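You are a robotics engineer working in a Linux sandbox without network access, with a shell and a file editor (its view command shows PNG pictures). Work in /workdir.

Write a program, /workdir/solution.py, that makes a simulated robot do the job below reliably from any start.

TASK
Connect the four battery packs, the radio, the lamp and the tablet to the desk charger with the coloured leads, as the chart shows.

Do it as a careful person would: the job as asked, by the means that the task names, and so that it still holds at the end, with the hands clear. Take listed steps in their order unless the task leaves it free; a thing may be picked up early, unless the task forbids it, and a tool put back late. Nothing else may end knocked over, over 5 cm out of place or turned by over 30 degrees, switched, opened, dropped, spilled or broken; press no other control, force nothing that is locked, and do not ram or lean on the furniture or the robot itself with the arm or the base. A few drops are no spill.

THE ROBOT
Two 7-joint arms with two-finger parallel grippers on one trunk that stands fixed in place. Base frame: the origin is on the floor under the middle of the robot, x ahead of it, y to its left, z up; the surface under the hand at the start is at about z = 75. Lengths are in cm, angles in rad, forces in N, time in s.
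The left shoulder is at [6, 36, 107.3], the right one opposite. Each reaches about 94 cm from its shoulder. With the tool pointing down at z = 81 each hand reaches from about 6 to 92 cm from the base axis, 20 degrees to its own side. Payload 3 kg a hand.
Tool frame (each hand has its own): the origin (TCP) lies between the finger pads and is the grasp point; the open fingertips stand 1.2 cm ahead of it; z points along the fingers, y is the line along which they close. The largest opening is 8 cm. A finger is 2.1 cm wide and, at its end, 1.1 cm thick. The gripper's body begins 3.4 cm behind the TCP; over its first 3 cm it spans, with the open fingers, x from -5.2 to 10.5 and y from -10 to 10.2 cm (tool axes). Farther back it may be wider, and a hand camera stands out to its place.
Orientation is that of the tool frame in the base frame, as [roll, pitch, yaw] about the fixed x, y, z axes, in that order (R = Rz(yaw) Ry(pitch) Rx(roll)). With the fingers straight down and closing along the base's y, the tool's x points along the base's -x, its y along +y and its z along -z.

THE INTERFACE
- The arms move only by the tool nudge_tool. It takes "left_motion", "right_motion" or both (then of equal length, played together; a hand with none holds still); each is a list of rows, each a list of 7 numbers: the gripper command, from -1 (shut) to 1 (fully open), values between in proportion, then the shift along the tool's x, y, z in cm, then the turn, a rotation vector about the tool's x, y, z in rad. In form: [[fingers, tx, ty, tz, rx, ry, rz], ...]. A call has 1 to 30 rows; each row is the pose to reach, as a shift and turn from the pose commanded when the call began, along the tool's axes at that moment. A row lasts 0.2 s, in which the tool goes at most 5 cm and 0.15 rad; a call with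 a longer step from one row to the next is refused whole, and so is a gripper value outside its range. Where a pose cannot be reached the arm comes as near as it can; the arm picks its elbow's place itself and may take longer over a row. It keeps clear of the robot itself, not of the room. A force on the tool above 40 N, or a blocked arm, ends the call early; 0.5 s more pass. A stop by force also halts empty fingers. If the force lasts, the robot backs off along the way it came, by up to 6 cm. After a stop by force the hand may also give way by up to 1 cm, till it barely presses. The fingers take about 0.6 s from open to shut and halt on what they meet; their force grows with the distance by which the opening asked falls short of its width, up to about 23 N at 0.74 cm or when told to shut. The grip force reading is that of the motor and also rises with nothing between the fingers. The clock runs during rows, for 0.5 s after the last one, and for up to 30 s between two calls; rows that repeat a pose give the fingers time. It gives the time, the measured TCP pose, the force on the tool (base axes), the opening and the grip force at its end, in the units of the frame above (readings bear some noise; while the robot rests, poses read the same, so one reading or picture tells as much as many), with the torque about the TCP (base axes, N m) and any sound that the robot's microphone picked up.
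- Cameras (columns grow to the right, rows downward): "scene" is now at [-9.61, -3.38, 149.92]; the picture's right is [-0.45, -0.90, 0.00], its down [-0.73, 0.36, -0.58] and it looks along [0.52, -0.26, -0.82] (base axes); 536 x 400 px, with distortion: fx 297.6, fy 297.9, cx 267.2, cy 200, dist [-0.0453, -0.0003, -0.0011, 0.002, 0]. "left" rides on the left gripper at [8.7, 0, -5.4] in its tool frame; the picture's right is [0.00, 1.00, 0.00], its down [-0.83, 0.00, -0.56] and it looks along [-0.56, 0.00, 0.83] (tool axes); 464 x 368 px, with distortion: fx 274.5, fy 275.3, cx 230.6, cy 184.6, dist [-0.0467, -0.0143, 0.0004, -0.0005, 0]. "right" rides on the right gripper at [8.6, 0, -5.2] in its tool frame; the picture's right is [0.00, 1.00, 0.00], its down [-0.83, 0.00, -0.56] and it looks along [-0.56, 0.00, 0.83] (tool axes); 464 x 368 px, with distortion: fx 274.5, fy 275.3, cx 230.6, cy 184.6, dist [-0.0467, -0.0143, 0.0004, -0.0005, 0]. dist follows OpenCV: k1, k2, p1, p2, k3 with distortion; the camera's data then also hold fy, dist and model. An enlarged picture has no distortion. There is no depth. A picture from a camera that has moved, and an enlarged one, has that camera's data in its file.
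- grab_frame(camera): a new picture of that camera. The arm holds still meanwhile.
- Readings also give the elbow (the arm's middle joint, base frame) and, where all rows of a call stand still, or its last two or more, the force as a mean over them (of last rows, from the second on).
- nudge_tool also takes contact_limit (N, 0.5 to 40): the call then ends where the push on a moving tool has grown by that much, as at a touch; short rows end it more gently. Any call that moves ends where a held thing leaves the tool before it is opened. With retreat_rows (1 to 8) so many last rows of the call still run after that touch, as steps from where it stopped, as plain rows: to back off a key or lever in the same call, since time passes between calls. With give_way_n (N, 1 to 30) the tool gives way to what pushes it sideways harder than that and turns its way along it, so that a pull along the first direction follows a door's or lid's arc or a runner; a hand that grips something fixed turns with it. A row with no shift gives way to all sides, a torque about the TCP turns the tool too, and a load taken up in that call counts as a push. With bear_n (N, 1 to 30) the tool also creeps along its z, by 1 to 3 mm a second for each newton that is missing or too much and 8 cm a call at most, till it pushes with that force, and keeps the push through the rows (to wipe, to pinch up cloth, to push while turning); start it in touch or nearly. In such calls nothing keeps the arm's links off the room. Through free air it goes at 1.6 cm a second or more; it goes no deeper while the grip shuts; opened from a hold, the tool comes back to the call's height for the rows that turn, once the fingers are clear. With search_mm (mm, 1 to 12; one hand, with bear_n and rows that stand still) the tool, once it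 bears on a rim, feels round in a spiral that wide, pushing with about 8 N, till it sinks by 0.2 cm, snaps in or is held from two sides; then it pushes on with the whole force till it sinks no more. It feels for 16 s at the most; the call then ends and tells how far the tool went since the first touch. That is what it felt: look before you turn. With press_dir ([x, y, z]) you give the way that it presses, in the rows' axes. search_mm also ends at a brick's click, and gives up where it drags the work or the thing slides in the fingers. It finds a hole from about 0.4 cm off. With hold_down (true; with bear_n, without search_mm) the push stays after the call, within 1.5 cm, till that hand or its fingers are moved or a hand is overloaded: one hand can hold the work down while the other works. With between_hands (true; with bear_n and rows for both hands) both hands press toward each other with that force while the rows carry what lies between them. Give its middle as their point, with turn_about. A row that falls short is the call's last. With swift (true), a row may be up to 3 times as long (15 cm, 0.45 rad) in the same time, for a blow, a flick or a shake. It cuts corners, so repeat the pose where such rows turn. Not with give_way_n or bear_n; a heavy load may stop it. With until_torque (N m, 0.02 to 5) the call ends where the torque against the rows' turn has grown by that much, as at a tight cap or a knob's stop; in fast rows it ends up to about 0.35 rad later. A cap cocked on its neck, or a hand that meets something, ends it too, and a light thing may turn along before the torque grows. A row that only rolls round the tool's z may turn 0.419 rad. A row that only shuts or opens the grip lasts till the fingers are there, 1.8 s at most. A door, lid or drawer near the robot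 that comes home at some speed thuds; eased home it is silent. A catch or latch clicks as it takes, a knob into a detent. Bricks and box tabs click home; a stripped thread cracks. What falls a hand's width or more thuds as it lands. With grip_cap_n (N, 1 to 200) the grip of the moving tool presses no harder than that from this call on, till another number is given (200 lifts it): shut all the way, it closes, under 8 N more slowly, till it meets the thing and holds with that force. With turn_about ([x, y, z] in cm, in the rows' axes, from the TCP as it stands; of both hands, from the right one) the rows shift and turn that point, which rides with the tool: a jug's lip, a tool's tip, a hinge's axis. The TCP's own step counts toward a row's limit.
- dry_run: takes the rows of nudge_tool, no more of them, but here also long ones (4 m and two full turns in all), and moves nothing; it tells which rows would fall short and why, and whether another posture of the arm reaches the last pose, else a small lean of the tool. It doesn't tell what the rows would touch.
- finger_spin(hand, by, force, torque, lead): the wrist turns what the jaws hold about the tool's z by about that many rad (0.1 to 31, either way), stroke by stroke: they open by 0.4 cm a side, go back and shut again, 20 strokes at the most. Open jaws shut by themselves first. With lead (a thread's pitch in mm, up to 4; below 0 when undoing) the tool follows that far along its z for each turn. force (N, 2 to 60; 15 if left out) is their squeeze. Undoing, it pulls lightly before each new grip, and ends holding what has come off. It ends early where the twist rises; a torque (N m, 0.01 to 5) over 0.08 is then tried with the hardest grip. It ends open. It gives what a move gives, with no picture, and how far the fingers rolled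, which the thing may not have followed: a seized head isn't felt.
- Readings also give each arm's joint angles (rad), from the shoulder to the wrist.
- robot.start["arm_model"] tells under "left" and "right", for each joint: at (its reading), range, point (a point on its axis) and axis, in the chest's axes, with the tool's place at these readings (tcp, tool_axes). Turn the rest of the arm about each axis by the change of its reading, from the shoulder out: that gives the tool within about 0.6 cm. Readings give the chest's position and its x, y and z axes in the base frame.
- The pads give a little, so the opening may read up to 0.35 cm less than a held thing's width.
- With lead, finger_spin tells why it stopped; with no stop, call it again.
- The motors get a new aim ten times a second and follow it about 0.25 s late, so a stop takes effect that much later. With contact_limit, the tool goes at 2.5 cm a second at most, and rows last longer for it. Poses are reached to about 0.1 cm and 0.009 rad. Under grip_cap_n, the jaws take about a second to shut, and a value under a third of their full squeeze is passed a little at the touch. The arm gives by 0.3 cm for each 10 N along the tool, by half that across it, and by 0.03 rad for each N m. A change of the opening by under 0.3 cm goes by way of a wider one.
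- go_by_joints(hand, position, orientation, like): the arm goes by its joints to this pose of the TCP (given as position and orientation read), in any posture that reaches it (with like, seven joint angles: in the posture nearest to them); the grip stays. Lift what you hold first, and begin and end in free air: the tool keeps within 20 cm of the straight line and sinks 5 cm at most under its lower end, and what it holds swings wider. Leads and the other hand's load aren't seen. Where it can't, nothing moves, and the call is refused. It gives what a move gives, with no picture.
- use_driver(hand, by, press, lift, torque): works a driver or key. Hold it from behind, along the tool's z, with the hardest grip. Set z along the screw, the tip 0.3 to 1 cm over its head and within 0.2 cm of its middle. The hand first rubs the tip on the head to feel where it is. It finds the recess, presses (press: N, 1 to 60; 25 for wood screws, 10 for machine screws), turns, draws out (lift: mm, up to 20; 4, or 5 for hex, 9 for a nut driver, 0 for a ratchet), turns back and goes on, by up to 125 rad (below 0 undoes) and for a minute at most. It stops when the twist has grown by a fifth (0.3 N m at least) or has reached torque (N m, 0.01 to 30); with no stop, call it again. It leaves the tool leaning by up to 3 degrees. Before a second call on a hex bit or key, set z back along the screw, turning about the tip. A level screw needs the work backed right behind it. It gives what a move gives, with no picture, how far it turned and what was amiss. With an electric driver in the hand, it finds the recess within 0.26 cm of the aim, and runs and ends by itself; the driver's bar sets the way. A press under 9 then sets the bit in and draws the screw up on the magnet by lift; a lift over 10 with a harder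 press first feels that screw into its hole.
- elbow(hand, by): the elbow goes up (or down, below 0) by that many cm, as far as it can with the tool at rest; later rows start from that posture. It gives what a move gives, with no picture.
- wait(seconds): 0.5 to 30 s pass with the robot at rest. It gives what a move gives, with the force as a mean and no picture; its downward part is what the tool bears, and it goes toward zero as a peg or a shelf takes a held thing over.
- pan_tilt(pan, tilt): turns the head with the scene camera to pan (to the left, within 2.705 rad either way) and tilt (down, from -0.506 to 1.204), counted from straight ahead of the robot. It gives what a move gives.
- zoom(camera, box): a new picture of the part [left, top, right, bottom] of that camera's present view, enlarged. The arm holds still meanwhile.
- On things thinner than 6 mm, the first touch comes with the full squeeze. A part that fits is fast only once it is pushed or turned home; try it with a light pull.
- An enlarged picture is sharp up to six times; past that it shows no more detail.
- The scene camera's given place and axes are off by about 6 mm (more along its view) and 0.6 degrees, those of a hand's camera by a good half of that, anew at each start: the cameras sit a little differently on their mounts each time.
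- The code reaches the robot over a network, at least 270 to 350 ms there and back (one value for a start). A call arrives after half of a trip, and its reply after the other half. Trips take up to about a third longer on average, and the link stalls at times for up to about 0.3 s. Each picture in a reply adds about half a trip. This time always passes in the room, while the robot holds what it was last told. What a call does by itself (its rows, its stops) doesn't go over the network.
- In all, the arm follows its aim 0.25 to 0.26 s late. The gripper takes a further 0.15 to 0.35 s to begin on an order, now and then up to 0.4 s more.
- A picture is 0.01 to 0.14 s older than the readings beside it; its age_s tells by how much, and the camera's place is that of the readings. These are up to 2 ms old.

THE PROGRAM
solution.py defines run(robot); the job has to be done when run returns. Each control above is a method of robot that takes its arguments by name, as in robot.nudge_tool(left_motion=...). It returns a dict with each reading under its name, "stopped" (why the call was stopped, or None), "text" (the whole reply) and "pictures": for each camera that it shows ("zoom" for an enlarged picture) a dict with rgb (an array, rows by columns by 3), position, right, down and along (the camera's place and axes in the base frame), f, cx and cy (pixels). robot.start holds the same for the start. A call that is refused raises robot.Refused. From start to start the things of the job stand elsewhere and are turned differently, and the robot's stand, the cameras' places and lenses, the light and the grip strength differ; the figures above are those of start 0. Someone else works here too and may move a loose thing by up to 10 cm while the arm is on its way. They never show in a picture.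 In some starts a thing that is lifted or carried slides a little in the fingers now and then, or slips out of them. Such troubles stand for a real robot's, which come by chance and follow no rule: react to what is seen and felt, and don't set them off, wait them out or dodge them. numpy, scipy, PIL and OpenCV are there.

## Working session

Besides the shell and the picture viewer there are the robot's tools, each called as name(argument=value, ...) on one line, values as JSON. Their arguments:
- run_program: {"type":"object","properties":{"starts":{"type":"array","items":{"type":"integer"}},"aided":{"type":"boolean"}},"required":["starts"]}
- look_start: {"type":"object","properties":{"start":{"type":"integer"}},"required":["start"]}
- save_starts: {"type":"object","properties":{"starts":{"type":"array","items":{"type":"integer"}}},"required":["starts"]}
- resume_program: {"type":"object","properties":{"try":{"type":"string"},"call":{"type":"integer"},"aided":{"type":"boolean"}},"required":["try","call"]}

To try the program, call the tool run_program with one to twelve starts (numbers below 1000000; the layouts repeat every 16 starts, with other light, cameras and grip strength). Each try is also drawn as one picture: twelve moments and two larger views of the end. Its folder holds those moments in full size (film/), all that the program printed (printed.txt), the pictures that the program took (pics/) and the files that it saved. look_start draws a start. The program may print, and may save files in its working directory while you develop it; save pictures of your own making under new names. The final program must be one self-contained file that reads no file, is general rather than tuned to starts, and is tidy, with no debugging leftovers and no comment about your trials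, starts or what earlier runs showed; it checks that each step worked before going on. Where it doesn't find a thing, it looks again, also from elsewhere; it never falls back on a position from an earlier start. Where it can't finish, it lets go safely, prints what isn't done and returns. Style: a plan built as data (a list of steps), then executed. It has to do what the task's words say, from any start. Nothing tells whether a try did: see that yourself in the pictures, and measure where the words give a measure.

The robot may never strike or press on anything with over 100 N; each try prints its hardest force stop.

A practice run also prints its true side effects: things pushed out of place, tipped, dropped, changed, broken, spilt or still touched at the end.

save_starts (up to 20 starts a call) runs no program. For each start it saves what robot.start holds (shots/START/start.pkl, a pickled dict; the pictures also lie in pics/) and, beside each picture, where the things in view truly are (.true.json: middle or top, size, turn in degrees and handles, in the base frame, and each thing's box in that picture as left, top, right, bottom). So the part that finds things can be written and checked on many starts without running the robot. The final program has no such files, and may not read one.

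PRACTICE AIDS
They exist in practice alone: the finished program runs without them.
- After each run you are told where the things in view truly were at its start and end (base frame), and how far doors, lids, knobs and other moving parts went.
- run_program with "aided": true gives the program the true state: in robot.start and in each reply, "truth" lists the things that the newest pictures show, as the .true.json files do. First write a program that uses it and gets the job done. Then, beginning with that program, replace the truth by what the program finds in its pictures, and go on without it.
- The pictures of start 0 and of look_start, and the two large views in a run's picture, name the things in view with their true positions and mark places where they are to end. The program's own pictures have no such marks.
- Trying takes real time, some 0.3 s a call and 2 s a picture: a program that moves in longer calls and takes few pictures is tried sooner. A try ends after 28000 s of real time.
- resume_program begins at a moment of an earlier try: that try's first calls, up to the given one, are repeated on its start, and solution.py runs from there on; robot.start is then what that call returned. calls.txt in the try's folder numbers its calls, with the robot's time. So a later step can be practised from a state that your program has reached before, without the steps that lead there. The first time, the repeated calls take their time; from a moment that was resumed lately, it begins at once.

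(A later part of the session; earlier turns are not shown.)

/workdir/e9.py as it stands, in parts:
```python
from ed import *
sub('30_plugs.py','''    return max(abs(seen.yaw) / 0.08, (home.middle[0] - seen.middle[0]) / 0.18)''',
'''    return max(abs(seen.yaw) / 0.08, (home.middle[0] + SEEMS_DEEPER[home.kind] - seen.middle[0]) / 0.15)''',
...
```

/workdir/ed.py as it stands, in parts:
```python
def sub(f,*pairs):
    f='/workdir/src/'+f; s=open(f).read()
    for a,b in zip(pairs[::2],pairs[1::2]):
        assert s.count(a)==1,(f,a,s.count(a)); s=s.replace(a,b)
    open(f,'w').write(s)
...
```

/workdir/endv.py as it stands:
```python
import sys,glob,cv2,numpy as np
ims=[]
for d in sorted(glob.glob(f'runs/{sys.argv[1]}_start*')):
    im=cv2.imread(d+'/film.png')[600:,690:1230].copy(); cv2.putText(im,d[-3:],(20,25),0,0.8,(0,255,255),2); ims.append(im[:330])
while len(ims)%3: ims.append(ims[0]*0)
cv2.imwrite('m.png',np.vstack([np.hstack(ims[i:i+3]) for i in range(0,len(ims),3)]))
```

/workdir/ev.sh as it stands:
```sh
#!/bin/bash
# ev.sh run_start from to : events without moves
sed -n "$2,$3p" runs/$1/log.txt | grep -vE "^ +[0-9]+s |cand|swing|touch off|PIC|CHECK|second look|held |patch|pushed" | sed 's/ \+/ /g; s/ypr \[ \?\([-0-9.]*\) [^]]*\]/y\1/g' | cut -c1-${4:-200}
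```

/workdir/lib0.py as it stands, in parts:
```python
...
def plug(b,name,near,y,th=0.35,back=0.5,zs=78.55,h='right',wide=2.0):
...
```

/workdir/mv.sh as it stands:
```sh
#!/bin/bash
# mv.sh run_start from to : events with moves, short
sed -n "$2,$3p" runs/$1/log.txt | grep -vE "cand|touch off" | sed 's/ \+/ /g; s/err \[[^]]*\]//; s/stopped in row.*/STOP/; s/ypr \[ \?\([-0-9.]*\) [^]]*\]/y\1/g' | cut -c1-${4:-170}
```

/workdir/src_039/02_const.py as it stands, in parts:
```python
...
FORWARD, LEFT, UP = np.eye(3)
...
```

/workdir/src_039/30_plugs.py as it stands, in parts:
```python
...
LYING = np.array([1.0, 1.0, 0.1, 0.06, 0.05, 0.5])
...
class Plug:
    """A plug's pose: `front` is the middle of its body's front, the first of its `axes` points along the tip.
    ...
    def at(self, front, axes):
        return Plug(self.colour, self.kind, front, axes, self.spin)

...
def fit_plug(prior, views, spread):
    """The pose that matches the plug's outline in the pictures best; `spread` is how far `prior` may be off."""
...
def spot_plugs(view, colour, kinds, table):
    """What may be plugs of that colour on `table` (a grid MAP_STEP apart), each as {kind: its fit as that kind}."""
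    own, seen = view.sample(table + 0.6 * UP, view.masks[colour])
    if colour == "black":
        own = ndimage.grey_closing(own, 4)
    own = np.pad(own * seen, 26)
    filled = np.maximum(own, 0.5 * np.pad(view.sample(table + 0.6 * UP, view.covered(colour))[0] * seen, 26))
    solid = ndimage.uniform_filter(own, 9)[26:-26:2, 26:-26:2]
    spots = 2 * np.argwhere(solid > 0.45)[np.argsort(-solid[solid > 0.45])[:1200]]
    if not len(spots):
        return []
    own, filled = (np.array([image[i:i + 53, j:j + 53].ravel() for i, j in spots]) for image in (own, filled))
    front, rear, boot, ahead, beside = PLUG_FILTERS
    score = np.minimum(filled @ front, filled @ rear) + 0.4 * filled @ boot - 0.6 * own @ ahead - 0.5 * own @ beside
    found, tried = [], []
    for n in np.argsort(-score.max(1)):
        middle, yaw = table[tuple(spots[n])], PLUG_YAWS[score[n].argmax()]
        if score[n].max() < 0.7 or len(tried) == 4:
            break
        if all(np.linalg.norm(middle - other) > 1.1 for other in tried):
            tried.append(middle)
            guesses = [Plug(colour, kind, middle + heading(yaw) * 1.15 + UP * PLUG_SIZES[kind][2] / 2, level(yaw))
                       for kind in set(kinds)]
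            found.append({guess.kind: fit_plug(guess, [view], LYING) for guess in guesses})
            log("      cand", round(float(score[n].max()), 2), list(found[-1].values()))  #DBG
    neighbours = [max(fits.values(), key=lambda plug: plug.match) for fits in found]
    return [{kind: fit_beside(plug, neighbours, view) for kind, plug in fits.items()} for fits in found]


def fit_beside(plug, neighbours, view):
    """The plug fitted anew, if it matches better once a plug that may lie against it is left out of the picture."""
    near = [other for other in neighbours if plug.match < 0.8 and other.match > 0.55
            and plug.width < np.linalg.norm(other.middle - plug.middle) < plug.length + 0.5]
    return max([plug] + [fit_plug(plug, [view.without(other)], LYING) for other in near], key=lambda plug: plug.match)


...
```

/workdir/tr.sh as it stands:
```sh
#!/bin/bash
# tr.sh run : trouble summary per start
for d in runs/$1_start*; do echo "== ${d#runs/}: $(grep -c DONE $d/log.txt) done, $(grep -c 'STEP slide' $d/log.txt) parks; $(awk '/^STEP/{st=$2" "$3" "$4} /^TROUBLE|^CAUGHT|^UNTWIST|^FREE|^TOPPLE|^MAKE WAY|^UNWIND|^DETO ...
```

```bash
cd /workdir; ./tr.sh 040 260; grep -c -E "ASKEW|PULL THROUGH" runs/040_start*/log.txt | tr '\n' ' '; grep -n "passed its limit" runs/040_start*/log.txt | sed 's/ \+/ /g; s/q \[[^]]*\]//; s/stopped in row/row/; s/(right hand): the force on the tool passed its limit//; s/(the readings.*//; s/runs.//; s/.log.txt//' | cut -c1-200; python endv.py 040
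```

```text
== 040_start336: 14 done, 6 parks; 
   399 slide_back port 1: MAKE WAY port 1 4.1; 
   614 deliver port 3: fingers don't hold it alon; 
   674 deliver pack 2: its plug is entangled with; its plug is entangled with; FREE; 
   1082 deliver port A: something is under fingers; 
== 040_start337: 14 done, 9 parks; 
   400 slide_back port 3: MAKE WAY pack 4 8.4; 
   491 deliver port 1: MAKE WAY pack 4 4.6; 
   911 deliver pack 3: FREE; 
   1003 deliver port 4: MAKE WAY tablet 3.4; 
   1012 slide_back tablet green: its plug is entangled with; 
   1164 deliver port C: its plug is entangled with; in drag arm can't get ther; plug needs a better grip; FREE; 
== 040_start344: 14 done, 9 parks; 
   607 deliver pack 3: MAKE WAY port 1 4.5; 
   616 slide_back port 1: its plug is entangled with; 
   1236 deliver port A: fingers don't hold it alon; 
== 040_start345: 14 done, 9 parks; 
   871 deliver lamp orange: fingers don't hold it alon; 
   962 deliver port A: MAKE WAY port C 6.9; 
   971 slide_back port C: its plug is entangled with; 
   1047 deliver port B: FREE; 
   1080 deliver radio purple: its plug is entangled with; 
   1170 deliver port C: FREE; 
   1212 deliver tablet green: fingers don't hold it alon; its plug is entangled with; 
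== 040_start346: 14 done, 4 parks; 
   588 deliver port 1: its plug is entangled with; 
   835 deliver lamp orange: its plug is entangled with; 
   968 deliver port B: its plug is entangled with; 
   1169 deliver tablet green: CAUGHT; lead or hand caught on som; 
== 040_start348: 14 done, 6 parks; 
   149 slide_back port 4: UNWIND; 
   338 slide_back port C: MAKE WAY pack 3 1.9; 
   367 slide_back pack 3: arm can't get there clear ; arm can't get there clear ; 
   996 deliver radio purple: its plug is entangled with; 
   1139 deliver tablet green: its plug is entangled with; 
== 040_start349: 14 done, 10 parks; 
   473 slide_back port C: MAKE WAY pack 1 1.8; 
   720 deliver pack 2: MAKE WAY pack 4 4.2; 
   729 slide_back pack 4: its plug is entangled with; 
   939 deliver pack 3: its plug is entangled with; its plug is entangled with; 
== 040_start350: 14 done, 9 parks; 
   464 slide_back pack 1: MAKE WAY port 2 3.7; 
   553 deliver pack 3: MAKE WAY port 2 3.9; 
   659 deliver port 1: plug needs a better grip; FREE; 
   886 deliver port 2: its plug is entangled with; its plug is entangled with; FREE; 
== 040_start351: 14 done, 11 parks; 
   614 deliver pack 3: its plug is entangled with; 
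   958 deliver lamp orange: MAKE WAY port C 5.9; 
   977 slide_back port C: FREE; 
   1034 deliver port B: MAKE WAY port C 2.8; 
   1106 slide_back port C: its plug wasn't found; MAKE WAY tablet 2.7; 
   1116 slide_back tablet green: its plug is entangled with; its plug is entangled with; FREE; 
   1333 deliver port C: its plug wasn't found; GAVE UP Step(action=<funct; its plug wasn't found; in drag its plug wasn't fo; its plug wasn't found; in drag its plug wasn't fo; its plug wasn't found; in drag its plug wasn't fo; its plug wasn't found; GAVE UP S
== 040_start352: 14 done, 8 parks; 
   432 slide_back pack 3: MAKE WAY pack 4 2.0; 
   702 deliver tablet green: MAKE WAY port 3 1.8; 
   1157 deliver port A: fingers don't hold it alon; its plug is entangled with; 
== 040_start367: 14 done, 9 parks; 
   467 deliver port 1: fingers don't hold it alon; fingers don't hold it alon; plug lies out of hand's re; fingers don't hold it alon; FREE; 
   782 deliver pack 2: MAKE WAY port 2 6.8; 
   1022 deliver port 2: its plug is entangled with; its plug is entangled with; FREE; 
   1220 deliver port A: its plug is entangled with; its plug is entangled with; plug lies out of hand's re; its plug is entangled with; FREE; 
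   1534 deliver lamp orange: MAKE WAY tablet 3.0; 
   1541 slide_back tablet green: its plug is entangled with; 
   1699 deliver port C: its plug is entangled with; FREE; 
== 040_start383: 14 done, 6 parks; 
   609 deliver pack 4: its plug is entangled with; 
runs/040_start336/log.txt:1 runs/040_start337/log.txt:1 runs/040_start344/log.txt:1 runs/040_start345/log.txt:1 runs/040_start346/log.txt:2 runs/040_start348/log.txt:1 runs/040_start349/log.txt:2 runs/040_start350/log.txt:1 runs/040_start351/log.txt:3 runs/040_start352/log.txt:1 runs/040_start367/log.txt:2 runs/040_start383/log.txt:1 040_start336:611: 606s close_on [45.44 1.26 77.11] [ 0.35 -0.15 0.35] err [0. 0.06 0.24] F [-0.2, 0.3, 3.0] w 1.42  row 2  at 40 N 
040_start344:1234: 1419s close_on [ 49.52 -22.88 77.08] [ 0.09 -0. 0.36] err [ 0.01 -0.18 0.38] F [0.3, -0.8, 1.6] w 0.02  row 1  at 40 N 
040_start345:869: 926s close_on [ 47.18 -52.69 77.19] [0.44 0.08 0.56] err [-0.17 -0.01 0.36] F [-0.9, 0.3, 4.6] w 0.0  row 3  at 40 N 
040_start345:873: 930s look_down [ 47.04 -53.13 78.87] [0.42 0.09 0.55] err [-0.14 -0.44 -4.13] F [0.4, -0.7, 0.2] w 2.76  row 3  at 40 N 
```

View /workdir/m.png

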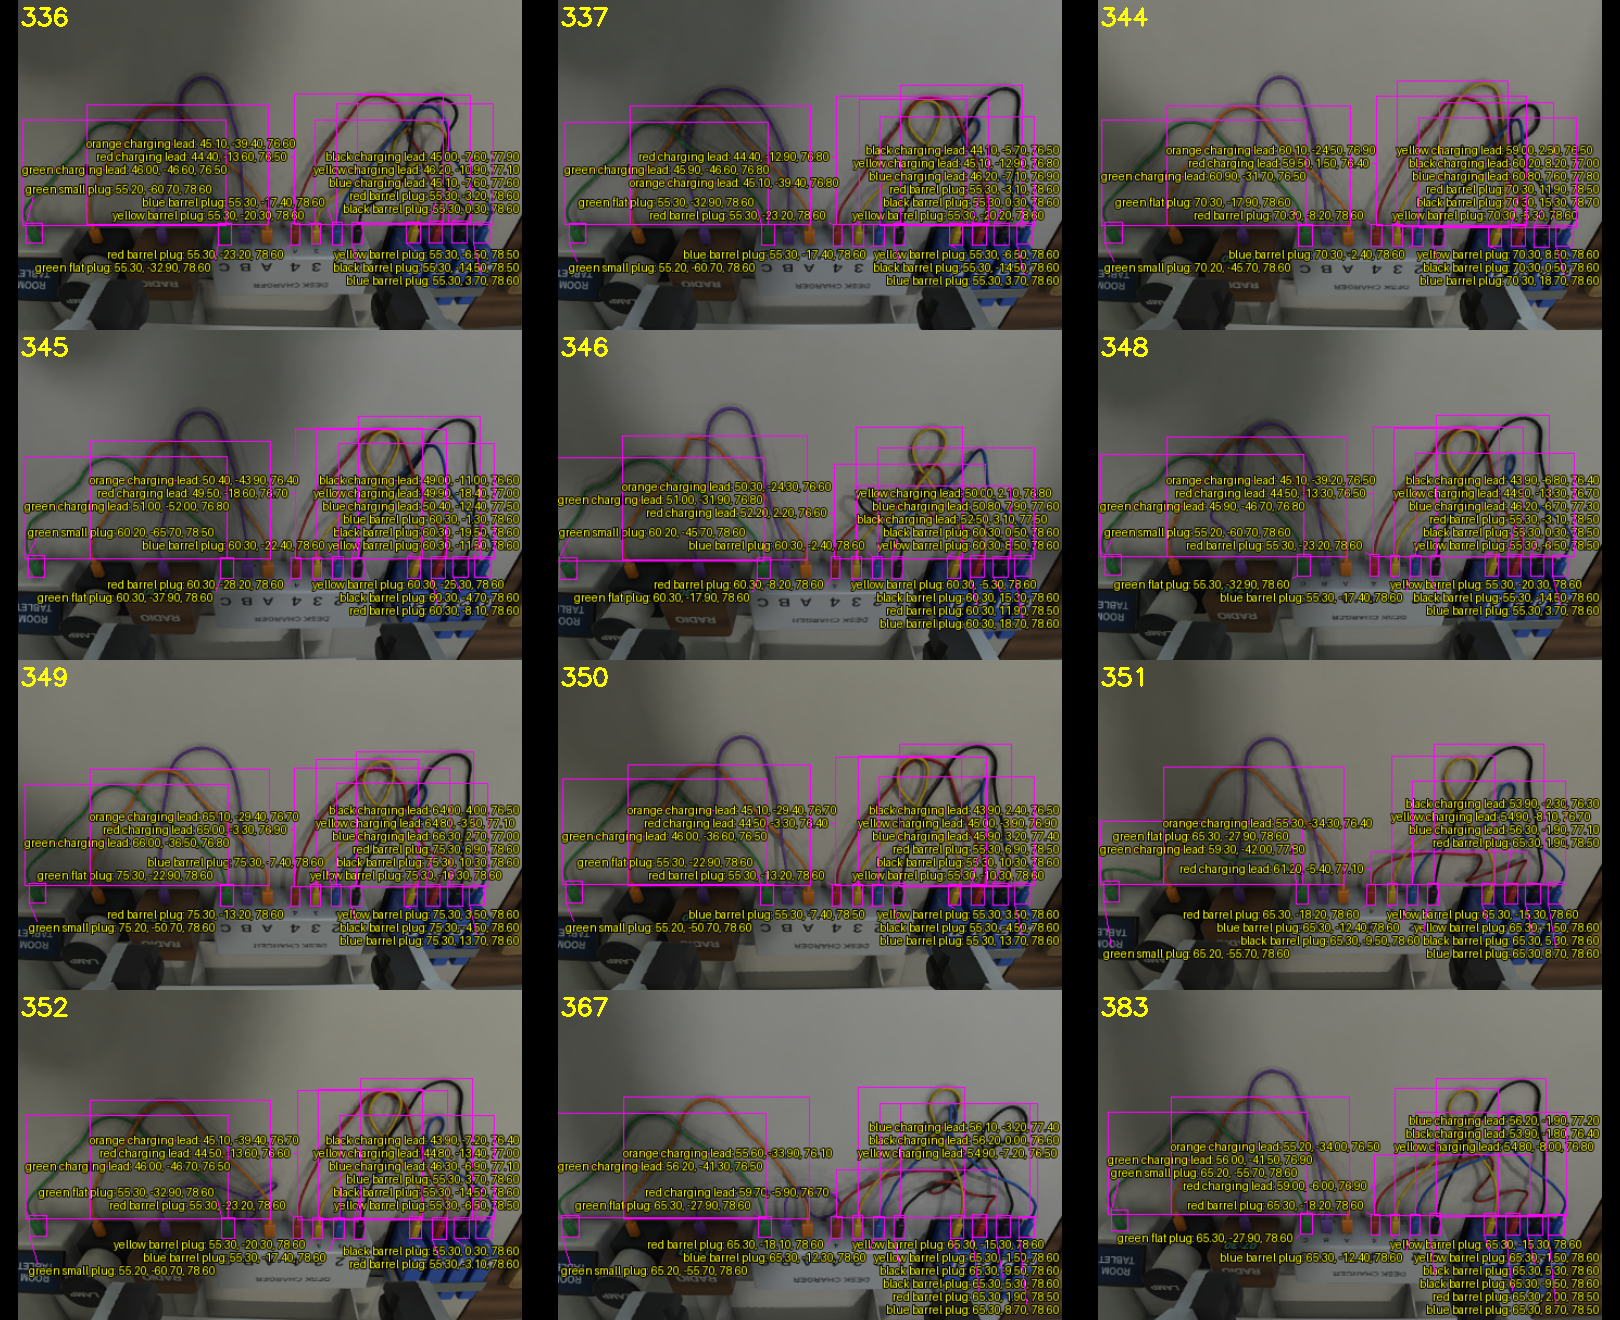

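```bash
cd /workdir && grep -E "ASKEW|PULL THROUGH|  press " runs/040_start*/log.txt | sed 's/runs.040_//; s/.log.txt//; s/ \+/ /g' | cut -c1-190; ./mv.sh 040_start345 858 880 200; ./ev.sh 040_start351 1330 2200 150 | head -70
```

```text
start336:ASKEW {'tablet': green small [ 56.34 -60.65 78.63] ypr [-0.1 -0. -0. ] m0.86}
start336: press green small [ 56.34 -60.65 78.63] ypr [-0.1 -0. -0. ] m0.86 0.0 0.3 0.28 0.57 1.53
start337:ASKEW {'tablet': green small [ 56.44 -60.66 78.59] ypr [-0.13 -0. -0. ] m0.84}
start337: press green small [ 56.44 -60.66 78.59] ypr [-0.13 -0. -0. ] m0.84 0.0 0.3 0.28 0.57 1.64
start344:ASKEW {'tablet': green small [ 71.35 -45.65 78.57] ypr [-0.09 -0. -0. ] m0.85}
start344: press green small [ 71.35 -45.65 78.57] ypr [-0.09 -0. -0. ] m0.85 0.0 0.3 0.28 0.57 1.54
start345:ASKEW {'tablet': green small [ 61.37 -65.66 78.58] ypr [-0.12 -0. -0.01] m0.83}
start345: press green small [ 61.37 -65.66 78.58] ypr [-0.12 -0. -0.01] m0.83 0.0 0.3 0.28 0.57 1.63
start346:ASKEW {'lamp': orange small [ 61.36 -36.22 78.58] ypr [-0.18 -0. -0. ] m0.85}
start346:ASKEW {'tablet': green small [ 61.37 -45.62 78.61] ypr [-0.12 -0. -0. ] m0.85}
start346: press orange small [ 61.36 -36.22 78.58] ypr [-0.18 -0. -0. ] m0.85 0.0 0.45 0.0 1.36 1.84
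start346: press green small [ 61.37 -45.62 78.61] ypr [-0.12 -0. -0. ] m0.85 0.0 0.3 0.28 0.57 1.59
start348:ASKEW {'tablet': green small [ 56.44 -60.6 78.65] ypr [-0.12 -0. -0. ] m0.82}
start348: press green small [ 56.44 -60.6 78.65] ypr [-0.12 -0. -0. ] m0.82 0.0 0.3 0.28 0.57 1.65
start349:ASKEW {'pack 1': blue round [76.42 13.74 78.59] ypr [ 0.02 -0. -0. ] m0.48}
start349:ASKEW {'tablet': green small [ 76.35 -50.62 78.58] ypr [-0.12 -0. -0. ] m0.78}
start349: press blue round [76.42 13.74 78.59] ypr [ 0.02 -0. -0. ] m0.48 0.0 0.3 0.0 1.3 1.24
start349: press green small [ 76.35 -50.62 78.58] ypr [-0.12 -0. -0. ] m0.78 0.0 0.3 0.28 0.57 1.72
start350:ASKEW {'tablet': green small [ 56.36 -50.68 78.59] ypr [-0.1 -0. -0. ] m0.85}
start350: press green small [ 56.36 -50.68 78.59] ypr [-0.1 -0. -0. ] m0.85 0.0 0.3 0.28 0.57 1.54
start351:ASKEW {'tablet': green small [ 66.42 -55.61 78.57] ypr [-0.13 -0. -0. ] m0.85}
start351:ASKEW {'tablet': green small [ 66.42 -55.59 78.57] ypr [-0.15 -0. -0. ] m0.88}
start351:ASKEW {'tablet': green small [ 66.42 -55.61 78.57] ypr [-0.14 -0. -0. ] m0.86}
start351: press green small [ 66.42 -55.61 78.57] ypr [-0.14 -0. -0. ] m0.86 0.0 0.3 0.28 0.57 1.69
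start352:ASKEW {'tablet': green small [ 56.39 -60.62 78.66] ypr [-0.14 -0. -0. ] m0.82}
start352: press green small [ 56.39 -60.62 78.66] ypr [-0.14 -0. -0. ] m0.82 0.0 0.3 0.28 0.57 1.69
start367:ASKEW {'pack 1': blue round [66.45 8.8 78.57] ypr [ 0.07 -0. 0.01] m0.84}
start367:ASKEW {'tablet': green small [ 66.44 -55.58 78.56] ypr [-0.12 -0. -0. ] m0.83}
start367: press blue round [66.45 8.8 78.57] ypr [ 0.07 -0. 0.01] m0.84 0.0 0.15 0.0 0.68 1.43
start367: press green small [ 66.44 -55.58 78.56] ypr [-0.12 -0. -0. ] m0.83 0.0 0.3 0.28 0.57 1.66
start383:ASKEW {'tablet': green small [ 66.36 -55.57 78.57] ypr [-0.11 -0. -0. ] m0.84}
start383: press green small [ 66.36 -55.57 78.57] ypr [-0.11 -0. -0. ] m0.84 0.0 0.3 0.28 0.57 1.61
 909s reach [ 50.42 -52.94 91.75] [-0. -0. -0.25]  F [-0.4, -1.3, 0.5] w 2.5 q [1.0, 0.8, -1.4, 2.2, 0.8, 1.2, -0.9] 
 912s reach [ 48.43 -53.04 81.11] [-0.01 0. 0.48]  F [0.6, 0.2, 0.2] w 2.5 q [0.9, 0.7, -1.1, 2.5, 2.0, 0.6, -1.9] 
 PIC 68 look
 second look orange small [ 49.33 -52.89 75.43] y-0.02 m0.92 orange small [ 49.34 -52.89 75.42] y-0.02 m0.92
 grasp orange small [ 49.33 -52.89 75.43] y-0.02 m0.92 ([0.45, 0.55, 0.08, 1.85, 0.0, 1.2, 0.3], 3.85)
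 916s close_on [ 47.32 -52.83 78.34] [0.43 0.08 0.55]  F [0.0, -0.6, -0.1] w 3.38 q [0.8, 0.7, -1.1, 2.6, 2.0, 0.9, -2.4] 
 918s settle [ 47.34 -52.61 77.23] [0.43 0.08 0.55]  F [-0.2, 0.4, -0.5] w 3.38 q [0.8, 0.8, -1.0, 2.5, 2.1, 0.9, -2.4] 
 921s settle [ 47.33 -52.6 76.88] [0.43 0.08 0.55]  F [-0.1, -0.4, -0.6] w 3.38 q [0.7, 0.8, -1.0, 2.5, 2.1, 0.9, -2.4] 
 922s close_on [ 47.33 -52.6 76.88] [0.43 0.08 0.55]  F [-0.3, 0.1, -0.2] w 1.79 q [0.7, 0.8, -1.0, 2.5, 2.1, 0.9, -2.4] 
 924s close_on [ 47.32 -52.69 76.91] [0.43 0.08 0.55]  F [0.5, -0.3, 0.5] w 1.6 q [0.7, 0.8, -1.0, 2.5, 2.1, 0.9, -2.4] 
 926s close_on [ 47.18 -52.69 77.19] [0.44 0.08 0.56]  F [-0.9, 0.3, 4.6] w 0.0 q [0.7, 0.8, -1.0, 2.5, 2.1, 0.9, -2.5] STOP
 928s pick [ 47.17 -52.67 77.19] [0.44 0.08 0.55]  F [-0.5, -0.5, 0.1] w 2.34 q [0.7, 0.8, -1.0, 2.5, 2.1, 0.9, -2.4] 
TROUBLE the fingers don't hold it alone
STEP deliver lamp orange misses 1
 930s look_down [ 47.04 -53.13 78.87] [0.42 0.09 0.55]  F [0.4, -0.7, 0.2] w 2.76 q [0.8, 0.7, -1.1, 2.6, 2.0, 0.9, -2.4] STOP
 933s reach [ 47.11 -53.18 83.03] [ 0. 0. -0.1]  F [0.5, 0.1, 0.2] w 8.0 q [1.0, 0.9, -1.3, 2.4, 1.1, 0.9, -1.1] 
 935s reach [ 50.37 -53.18 91.45] [ 0. 0. -0.26]  F [-0.8, 0.8, 0.1] w 8.0 q [1.0, 0.9, -1.5, 2.2, 0.8, 1.2, -0.9] 
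 PIC 69 look
 found {'tablet': green small [ 40.36 -47. 75.44] y-2.31 m0.95}
TROUBLE its plug wasn't found
GAVE UP Step(action=<function Worker.plug_in at 0x7ff3ea509260>, socket='port C') its plug wasn't found
STEP deliver tablet green misses 0
 found {'tablet': green small [ 40.4 -47.01 75.45] y-2.3 m0.96}
 grasp green small [ 40.4 -47.01 75.45] y-2.3 m0.96 ([0.15, 0.55, 0.0, 2.05, 0.0, 1.2, 0.0], 1.62)
 grasp green small [ 40.43 -47.05 75.46] y-2.29 m0.88 ([0.15, 0.55, 0.0, 2.05, 0.0, 1.2, 0.0], 1.59)
DONE tablet
STEP deliver port C green misses 0
 found {}
 found {}
TROUBLE its plug wasn't found
 grasp green cable [ 54.34 -38.67 75.2 ] y-1.22 m0.00 ([0.0, 0.3, 0.0, 1.4, 0.0, 1.2, 0.3], 0.74)
 grasp green cable [ 54.51 -39.36 75.2 ] y-1.26 m0.00 ([0.0, 0.3, 0.0, 1.4, 0.0, 1.2, 0.3], 1.26)
 grasp green cable [ 54.98 -40.65 75.2 ] y-1.23 m0.00 ([0.0, 0.3, 0.0, 1.4, 0.0, 1.2, 0.0], 2.18)
 grasp green cable [ 55.2 -41.36 75.2 ] y-1.24 m0.00 ([0.0, 0.0, 0.0, 1.4, 0.0, 1.2, 0.0], 1.4)
 grasp green cable [ 55.62 -42.49 75.2 ] y-1.23 m0.00 ([0.0, 0.3, 0.0, 1.4, 0.0, 1.2, 0.0], 1.16)
 grasp green cable [ 56.01 -43.32 75.2 ] y-1.19 m0.00 ([0.2, 0.0, 0.0, 1.4, 0.0, 1.2, 0.3], 2.29)
 grasp green cable [ 56.54 -44.25 75.2 ] y-1.12 m0.00 ([0.2, 0.0, 0.0, 1.4, 0.0, 1.2, 0.0], 3.05)
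 grasp green cable [ 57.2 -45.35 75.2 ] y-1.06 m0.00 ([0.0, 0.0, 0.0, 1.4, 0.0, 1.2, -0.3], 2.76)
 grasp green cable [ 57.62 -46.01 75.2 ] y-1.04 m0.00 ([0.0, 0.15, 0.0, 1.4, 0.0, 1.2, -0.3], 1.78)
TROUBLE in drag its plug wasn't found, and its cable is out of the hand's reach
STEP deliver port C green misses 1
 found {}
 found {}
TROUBLE its plug wasn't found
 grasp green cable [ 54.35 -38.84 75.2 ] y-1.23 m0.00 ([0.0, 0.3, 0.0, 1.4, 0.0, 1.2, 0.3], 0.86)
 grasp green cable [ 54.68 -39.95 75.2 ] y-1.26 m0.00 ([0.0, -0.25, 0.0, 1.4, 0.0, 1.2, 0.3], 2.06)
 grasp green cable [ 54.97 -40.7 75.2 ] y-1.23 m0.00 ([0.0, 0.3, 0.0, 1.4, 0.0, 1.2, 0.0], 2.43)
 grasp green cable [ 55.29 -41.71 75.2 ] y-1.25 m0.00 ([0.0, 0.3, 0.0, 1.4, 0.0, 1.2, 0.0], 1.49)
 grasp green cable [ 55.45 -42.21 75.2 ] y-1.25 m0.00 ([0.0, 0.3, 0.0, 1.4, 0.0, 1.2, -0.3], 1.2)
 grasp green cable [ 56.06 -43.48 75.2 ] y-1.17 m0.00 ([0.2, -0.25, 0.0, 1.4, 0.0, 1.2, -0.3], 2.95)
 grasp green cable [ 56.58 -44.38 75.2 ] y-1.12 m0.00 ([0.2, 0.3, 0.0, 1.4, 0.0, 1.2, 0.0], 3.86)
 grasp green cable [ 57.18 -45.41 75.2 ] y-1.08 m0.00 ([0.0, 0.15, 0.0, 1.4, 0.0, 1.2, -0.3], 3.25)
 grasp green cable [ 57.62 -46.17 75.2 ] y-1.06 m0.00 ([0.0, 0.15, 0.0, 1.4, 0.0, 1.2, -0.3], 1.43)
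TROUBLE in drag its plug wasn't found, and its cable is out of the hand's reach
STEP deliver port C green misses 2
 found {}
 found {}
TROUBLE its plug wasn't found
 grasp green cable [ 54.34 -38.91 75.2 ] y-1.26 m0.00 ([0.0, 0.3, 0.0, 1.4, 0.0, 1.2, 0.3], 0.96)
 grasp green cable [ 54.53 -39.52 75.2 ] y-1.26 m0.00 ([0.0, 0.3, 0.0, 1.4, 0.0, 1.2, 0.3], 1.95)
 grasp green cable [ 54.99 -40.83 75.2 ] y-1.23 m0.00 ([0.0, 0.3, 0.0, 1.4, 0.0, 1.2, 0.0], 3.16)
 grasp green cable [ 55.14 -41.29 75.2 ] y-1.24 m0.00 ([0.2, 0.3, 0.0, 1.4, 0.0, 1.2, -0.3], 2.29)
 grasp green cable [ 55.66 -42.6 75.2 ] y-1.19 m0.00 ([0.0, -0.25, 0.0, 1.4, 0.0, 1.2, -0.3], 1.3)
 grasp green cable [ 56.09 -43.38 75.2 ] y-1.12 m0.00 ([0.0, 0.3, 0.0, 1.4, 0.0, 1.2, -0.3], 2.58)
 grasp green cable [ 56.53 -44.2 75.2 ] y-1.11 m0.00 ([0.2, 0.3, 0.0, 1.4, 0.0, 1.2, 0.3], 3.74)
 grasp green cable [ 57.18 -45.41 75.2 ] y-1.08 m0.00 ([0.0, 0.15, 0.0, 1.4, 0.0, 1.2, -0.3], 3.69)
 grasp green cable [ 57.63 -46.15 75.2 ] y-1.06 m0.00 ([0.0, 0.15, 0.0, 1.4, 0.0, 1.2, -0.3], 1.79)
TROUBLE in drag its plug wasn't found, and its cable is out of the hand's reach
STEP deliver port C green misses 3
 found {}
 found {}
TROUBLE its plug wasn't found
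GAVE UP Step(action=<function Worker.plug_in at 0x7ff3ea509260>, socket='port C') its plug wasn't found
ASKEW {'tablet': green small [ 66.42 -55.61 78.57] y-0.13 m0.85}
 found {}
 found {}
ORDER ('green',) 0.0 {}
PARK []
 found {}
 found {}
ORDER ('green',) 0.0 {}
PLAN ['port C']
STEP deliver port C green misses 0
 found {}
 found {}
TROUBLE its plug wasn't found
 grasp green cable [ 54.37 -38.87 75.2 ] y-1.24 m0.00 ([0.0, 0.3, 0.0, 1.4, 0.0, 1.2, 0.3], 0.9)
 grasp green cable [ 54.54 -39.45 75.2 ] y-1.26 m0.00 ([0.0, 0.3, 0.0, 1.4, 0.0, 1.2, 0.3], 1.77)
```

```bash
cd /workdir && grep -n -E "^(STEP|TROUBLE|DONE|GAVE|FREE|MAKE)|haul|  drag" runs/040_start351/log.txt | awk -F: '$1>940' | cut -c1-120 | tail -42; grep -n "PIC" runs/040_start351/log.txt | awk -F: '$1>960 && $1<1500' | tr -s ' ' | cut -d' ' -f1,3 | tr '\n' ' '; cat sh.py
```

```text
1275:DONE radio
1278:STEP deliver port C green misses 0
1333:TROUBLE its plug wasn't found
1334:GAVE UP Step(action=<function Worker.plug_in at 0x7ff3ea509260>, socket='port C') its plug wasn't found
1335:STEP deliver tablet green misses 0
1368:DONE tablet
1371:STEP deliver port C green misses 0
1419:TROUBLE its plug wasn't found
1431:TROUBLE in drag its plug wasn't found, and its cable is out of the hand's reach
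1432:STEP deliver port C green misses 1
1478:TROUBLE its plug wasn't found
1490:TROUBLE in drag its plug wasn't found, and its cable is out of the hand's reach
1491:STEP deliver port C green misses 2
1538:TROUBLE its plug wasn't found
1550:TROUBLE in drag its plug wasn't found, and its cable is out of the hand's reach
1551:STEP deliver port C green misses 3
1602:TROUBLE its plug wasn't found
1603:GAVE UP Step(action=<function Worker.plug_in at 0x7ff3ea509260>, socket='port C') its plug wasn't found
1722:STEP deliver port C green misses 0
1770:TROUBLE its plug wasn't found
1782:TROUBLE in drag its plug wasn't found, and its cable is out of the hand's reach
1783:STEP deliver port C green misses 1
1832:TROUBLE its plug wasn't found
1836:    haul 22 [ 54.13 -37.24  76.56] -> [ 56.51 -51.05  75.  ]
1848:TROUBLE in drag the fingers don't hold its cable alone
1849:STEP deliver port C green misses 2
1892:TROUBLE its plug wasn't found
1904:TROUBLE in drag its plug wasn't found, and its cable is out of the hand's reach
1905:STEP deliver port C green misses 3
1950:TROUBLE its plug wasn't found
1951:GAVE UP Step(action=<function Worker.plug_in at 0x7ff3ea509260>, socket='port C') its plug wasn't found
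2068:STEP deliver port C green misses 0
2116:TROUBLE its plug wasn't found
2128:TROUBLE in drag its plug wasn't found, and its cable is out of the hand's reach
2129:STEP deliver port C green misses 1
2178:TROUBLE its plug wasn't found
2182:    haul 22 [ 53.71 -36.9   76.56] -> [ 57.51 -52.05  75.  ]
2194:STEP deliver port C green misses 2
2221:TROUBLE the plug lies out of the hand's reach
2243:    drag 2.4963810748448907 7 [ 52.39 -40.04  76.56] -> [ 39.51 -49.05  75.  ] -1.5 4.6
2257:STEP deliver port C green misses 3
2288:DONE port C
961: 77 968: 78 994: 79 1002: 80 1014: 81 1028: 82 1037: 83 1044: 84 1046: 85 1052: 86 1057: 87 1064: 88 1066: 89 1071: 90 1077: 91 1081: 92 1083: 93 1088: 94 1094: 95 1100: 96 1110: 97 1118: 98 1153: 99 1160: 100 1168: 101 1197: 102 1203: 103 1205: 104 1211: 105 1216: 106 1225: 107 1250: 108 1256: 109 1267: 110 1282: 111 1289: 112 1291: 113 1296: 114 1302: 115 1305: 116 1307: 117 1312: 118 1314: 119 1319: 120 1325: 121 1331: 122 1337: 123 1345: 124 1356: 125 1375: 126 1379: 127 1383: 128 1386: 129 1388: 130 1393: 131 1399: 132 1405: 133 1407: 134 1409: 135 1414: 136 1421: 137 1434: 138 1438: 139 1443: 140 1446: 141 1448: 142 1453: 143 1459: 144 1465: 145 1467: 146 1469: 147 1473: 148 1480: 149 1493: 150 1498: 151 # sh.py run cols gain n...
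import sys
from dev import *
d,cols,gain=sys.argv[1],int(sys.argv[2]),float(sys.argv[3]); ims=[]
for n in sys.argv[4:]:
    dd,n=(n.split(':') if ':' in n else (d,n))
    im=np.clip(cv2.imread(picfile(dd,int(n)))*gain,0,255).astype(np.uint8)
    cv2.putText(im,str(n),(3,16),0,0.6,(0,255,255),2); ims.append(im)
while len(ims)%cols: ims.append(np.zeros_like(ims[0]))
H=max(i.shape[0] for i in ims);W=max(i.shape[1] for i in ims)
ims=[np.pad(i,((0,H-i.shape[0]),(0,W-i.shape[1]),(0,0))) for i in ims]
cv2.imwrite('m.png',np.vstack([np.hstack(ims[i:i+cols]) for i in range(0,len(ims),cols)]))
```

```bash
cd /workdir && ./ev.sh 040_start351 975 1120 150 | grep -v grasp; python sh.py 040_start351 3 1.5 78 80 83 90 98 137
```

```text
FREE
 spot [ 47.51 -24.05 75. ] from [ 51.53 -26.32 75.46]
STEP deliver port B purple misses 0
 found {'port B': purple flat [ 52.7 -49.51 75.47] y-0.12 m0.96, 'radio': purple small [ 52.08 -54.25 75.47] y-0.13 m0.95}
DONE port B
 found {'port C': green flat [ 51.14 -21.66 75.39] y1.2 m0.82, 'tablet': green small [ 53.06 -44.71 75.44] y-1.1 m0.94}
MAKE WAY port C 2.8
STEP slide_back port C green misses 0
 found {'tablet': green small [ 51.18 -21.81 75.5 ] y1.18 m0.92}
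 found {'port C': green flat [ 51.15 -21.8 75.41] y1.2 m0.87, 'tablet': green small [ 53.06 -44.67 75.44] y-1.1 m0.94}
 found {'tablet': green small [ 51.17 -21.82 75.5 ] y1.18 m0.92}
 found {'port C': green flat [ 51.25 -21.99 75.43] y1.19 m0.92, 'tablet': green small [ 53.09 -44.67 75.44] y-1.1 m0.96}
 found {'tablet': green small [ 51.21 -21.8 75.49] y1.18 m0.93}
TROUBLE its plug wasn't found
MAKE WAY tablet 2.7
STEP slide_back tablet green misses 0
 found {'tablet': green small [ 51.19 -21.8 75.5 ] y1.18 m0.92}
TROUBLE its plug is entangled with another lead
```

View /workdir/m.png

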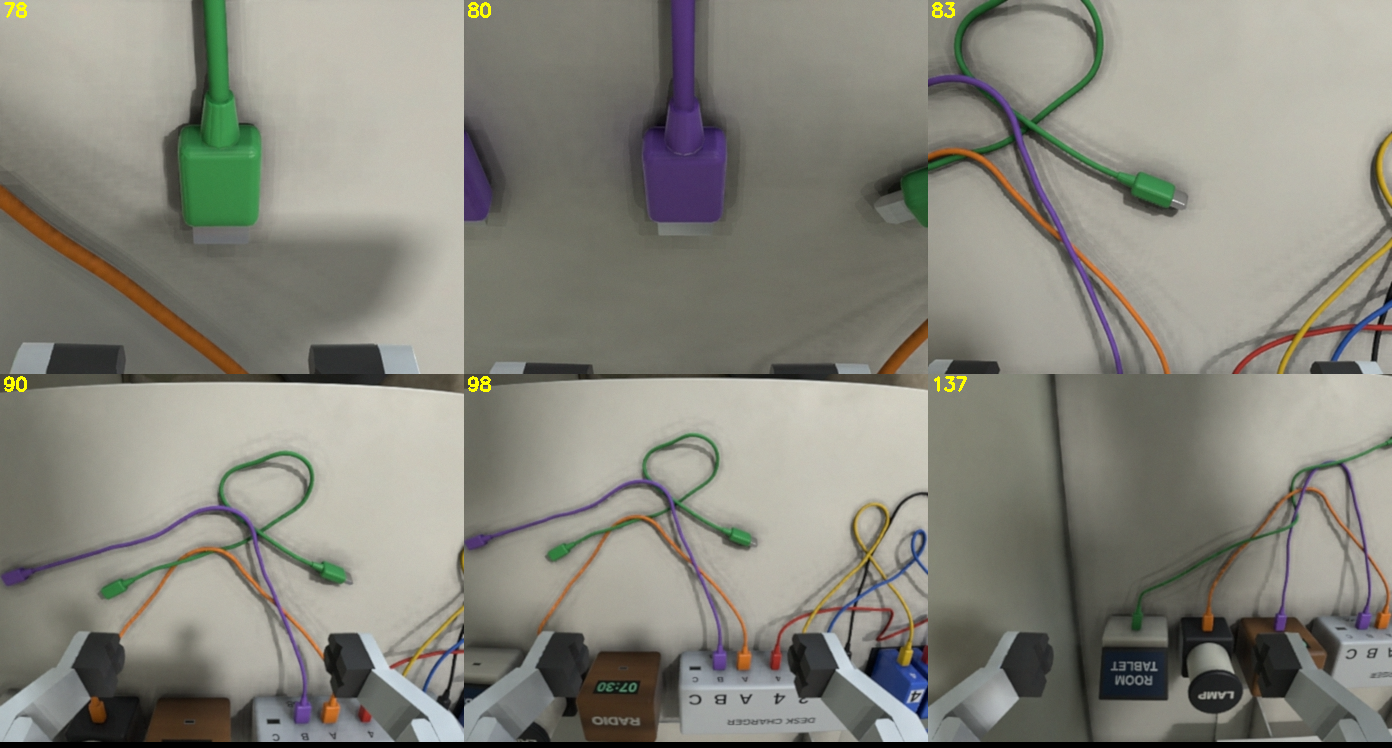

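```bash
cd /workdir && sed -n 1371,1419p runs/040_start351/log.txt | grep -E "PIC|cand" | tr -s ' ' | cut -c1-130; python sh.py 040_start351 3 1.5 99 100 102 127 130 131
```

```text
 PIC 126 look
 cand 0.75 [green flat [ 67.52 -56.32 75.44] ypr [-0.21 -0. -0.03] m0.42]
 cand 0.71 [green flat [ 62.33 -54.68 75.37] ypr [ 2.76 -0.15 0. ] m0.27]
 PIC 127 look
 cand 1.27 [green flat [ 41.37 -22.43 75.36] ypr [ 1.99 -0.04 0.11] m0.63]
 cand 0.81 [green flat [ 43.02 -25.51 75.38] ypr [-1.04 -0.04 -0.12] m0.51]
 PIC 128 look
 PIC 129 look
 PIC 130 look
 cand 1.25 [green flat [ 41.51 -22.81 75.35] ypr [ 1.99 -0.07 0.08] m0.62]
 cand 0.77 [green flat [ 43.04 -25.43 75.35] ypr [-1.02 -0.02 -0.07] m0.54]
 cand 0.76 [green flat [ 47.55 -36.39 75.4 ] ypr [-0.99 0.04 -0.03] m0.39]
 PIC 131 look
 cand 1.33 [green flat [ 41.45 -22.17 75.35] ypr [ 1.98 -0.02 -0.1 ] m0.64]
 cand 0.9 [green flat [ 42.7 -25.24 75.37] ypr [-1.22 -0.03 -0.01] m0.52]
 cand 0.79 [green flat [ 56.94 -43.57 75.36] ypr [-0.96 0.09 0.02] m0.36]
 cand 0.74 [green flat [ 52.67 -35.68 75.34] ypr [ 2.23 -0.11 -0.04] m0.28]
 PIC 132 look
 cand 0.87 [green flat [ 64.9 -55.92 75.34] ypr [-0.92 0.03 -0.17] m0.33]
 cand 0.83 [green flat [ 55.6 -40.84 75.36] ypr [ 2.11 -0.04 0.32] m0.35]
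 cand 0.78 [green flat [ 54.5 -35.26 75.34] ypr [1.78 0.04 0.25] m0.28]
 cand 0.75 [green flat [ 66.99 -56.26 75.46] ypr [-0.38 -0.02 0.04] m0.36]
 PIC 133 look
 PIC 134 look
 PIC 135 look
 cand 0.83 [green flat [ 51.75 -35.45 75.33] ypr [ 1.95 -0.04 0.03] m0.34]
 cand 0.77 [green flat [ 52.81 -36.09 75.34] ypr [ 1.64 -0.04 0.1 ] m0.35]
 cand 0.73 [green flat [ 60.42 -54.62 75.42] ypr [-1.4 -0. -0.06] m0.26]
 PIC 136 look
 cand 0.92 [green flat [ 66.84 -56.39 75.42] ypr [-0.17 -0.01 -0.02] m0.48]
 cand 0.83 [green flat [ 61.66 -54.76 75.35] ypr [ 2.7 -0.08 0.17] m0.32]
 cand 0.79 [green flat [ 62.4 -55.91 75.33] ypr [-1.2 -0.04 0.02] m0.31]
```

View /workdir/m.png

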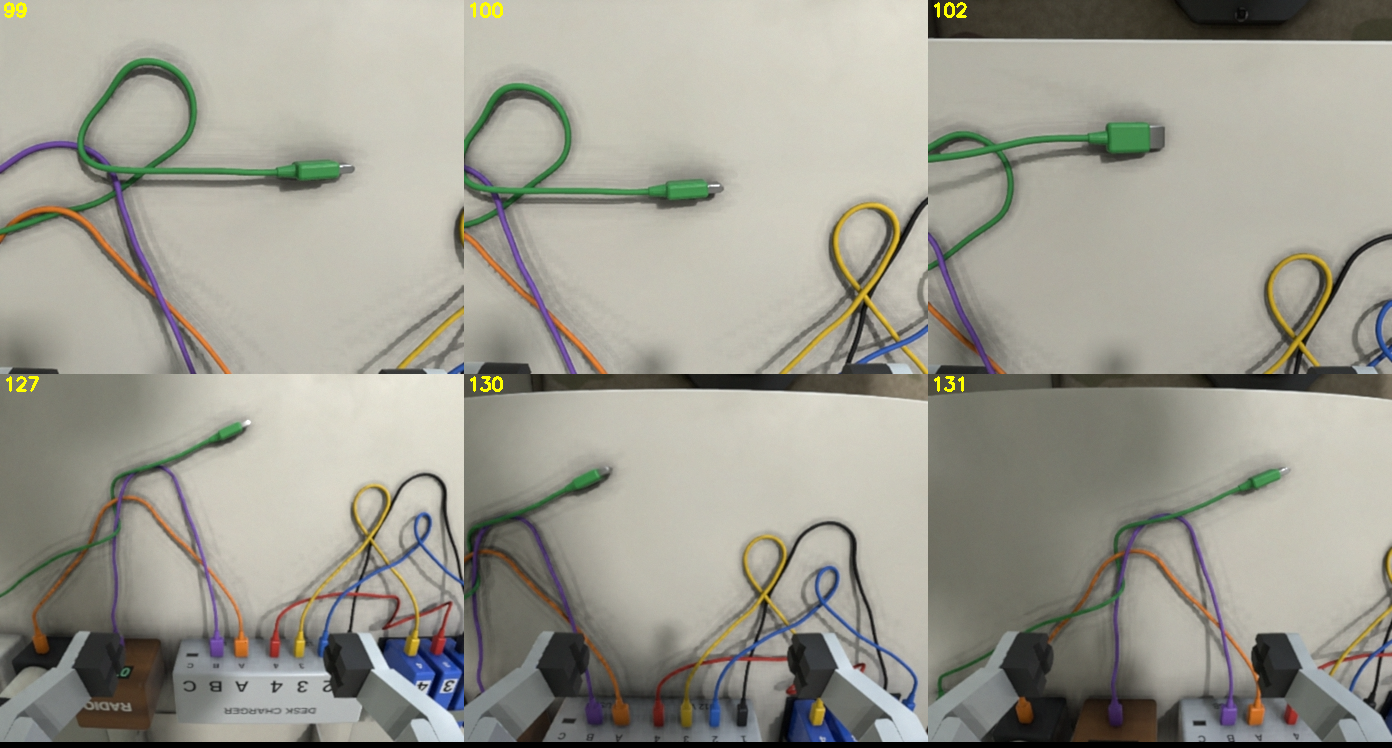

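```bash
cd /workdir && cat dev.py && cat > e17.py <<'EOF'
from ed import *
sub('30_plugs.py',
'''            found.append({guess.kind: fit_plug(guess, [view], LYING) for guess in guesses})
''','''            found.append({guess.kind: fit_lying(guess, view) for guess in guesses})
''',
'''def fit_beside(plug, neighbours, view):
''','''def fit_lying(guess, view):
    """A plug fitted as it lies on the table; one that stands on its side is given as if it lay flat there."""
    flat = fit_plug(guess, [view], LYING)
    if flat.kind == "round" or not 0.45 < flat.match < 0.72:
        return flat
    rise = (flat.width - flat.height) / 2 * UP
    standing = fit_plug(Plug(flat.colour, flat.kind, flat.front + rise, flat.axes, np.pi / 2), [view], LYING)
    laid = flat.at(standing.front - rise, standing.axes)
    laid.match = 0.8 * standing.match
    return max(flat, laid, key=lambda plug: plug.match)


def fit_beside(plug, neighbours, view):
''')
EOF
python e17.py
```

```text
import glob,pickle,re,sys,json,time
for f in sorted(glob.glob('/workdir/src/*.py')): exec(compile(open(f).read(),f,'exec'))
np.set_printoptions(precision=3,suppress=True,linewidth=200)
def L(s,n,run='009'): return list(pickle.load(open(f'runs/{run}_start{s}/{n}.pkl','rb'))['pictures'].values())[0]
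def rough(s): return [float(x) for x in re.search(r'ROUGH (\S+) (\S+)',open(f'runs/009_start{s}/printed.txt').read()).groups()]
S9=(0,2,5,7,8,10,13,14)
def draw(v,plugs,k=2,gain=1.5):
    im=cv2.resize(np.clip(v.rgb*gain,0,255).astype(np.uint8)[...,::-1],None,fx=k,fy=k,interpolation=cv2.INTER_CUBIC)
    for p in plugs:
        h=cv2.convexHull(((v.project(p.corners())+.5)*k-.5).round().astype(np.int32)); cv2.polylines(im,[h],True,(255,255,255),1)
        u=(v.project(p.point(1.5))*k).astype(int); cv2.putText(im,f'{p.kind[0]}{p.match:.2f}',(int(u[0])-20,int(u[1])+8),0,.45,(0,255,255),1)
    return im
def picfile(d,n): return [f for f in sorted(glob.glob(f'runs/{d}/pics/*.png'),key=lambda f:int(f.split('/')[-1].split('_')[0])) if '/000_' not in f][n]
def V(d,n):
    p,m,h=pickle.load(open(f'runs/{d}/pics.pkl','rb'))[n]
    return View(dict(p,rgb=cv2.imread(picfile(d,n))[...,::-1]),m,h)
def state(s):
    d=f'runs/0{19 if s<8 else 20}_start{s}'
    w=Worker.__new__(Worker); w.desk=Desk(pickle.load(open(d+'/desk.pkl','rb'))[1]); st,leads=pickle.load(open(d+'/state.pkl','rb'))
    w.desk.leads={c:np.pad(l,((0,0),(0,max(0,w.desk.table.shape[1]-l.shape[1]))))[:,:w.desk.table.shape[1]] for c,l in leads.items()}; w.lying={}; w.colour_of={}; w.partner={}; w.misses=0; w.held=None
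    for k,(c,kind,f,a,m) in st.items(): w.lying[k]=Plug(c,kind,f,a); w.lying[k].match=m
    for colour,(port,device) in {'red': ('port 4', 'pack 3'), 'orange': ('port A', 'lamp'), 'yellow': ('port 3', 'pack 4'), 'green': ('port C', 'tablet'), 'blue': ('port 2', 'pack 1'), 'purple': ('port B', 'radio'), 'black': ('port 1', 'pack 2')}.items():
        w.colour_of.update({port: colour, device: colour}); w.partner.update({port: device, device: port}); w.desk.expect_loop(colour,(port,device))
    return w
BGR={'red':(0,0,220),'orange':(0,130,255),'yellow':(0,210,230),'green':(0,160,0),'blue':(220,80,0),'purple':(200,0,150),'black':(0,0,0)}
def mapimg(w,k=0.5):
    d=w.desk; im=np.full((*d.table.shape[:2],3),235.,np.float32)
    for c in COLOURS[::-1]: a=d.leads[c][...,None]; im=im*(1-a)+a*np.array(BGR[c])
    im=np.pad(im,((0,12),(0,0),(0,0)),constant_values=180).astype(np.uint8)
    for s,p in d.sockets.items(): cv2.circle(im,(int((p[1]-d.table[0,0,1])*10),im.shape[0]-7),6,BGR[w.colour_of[s]],-1)
    return cv2.resize(im[::-1,::-1],None,fx=k,fy=k,interpolation=cv2.INTER_AREA)
```

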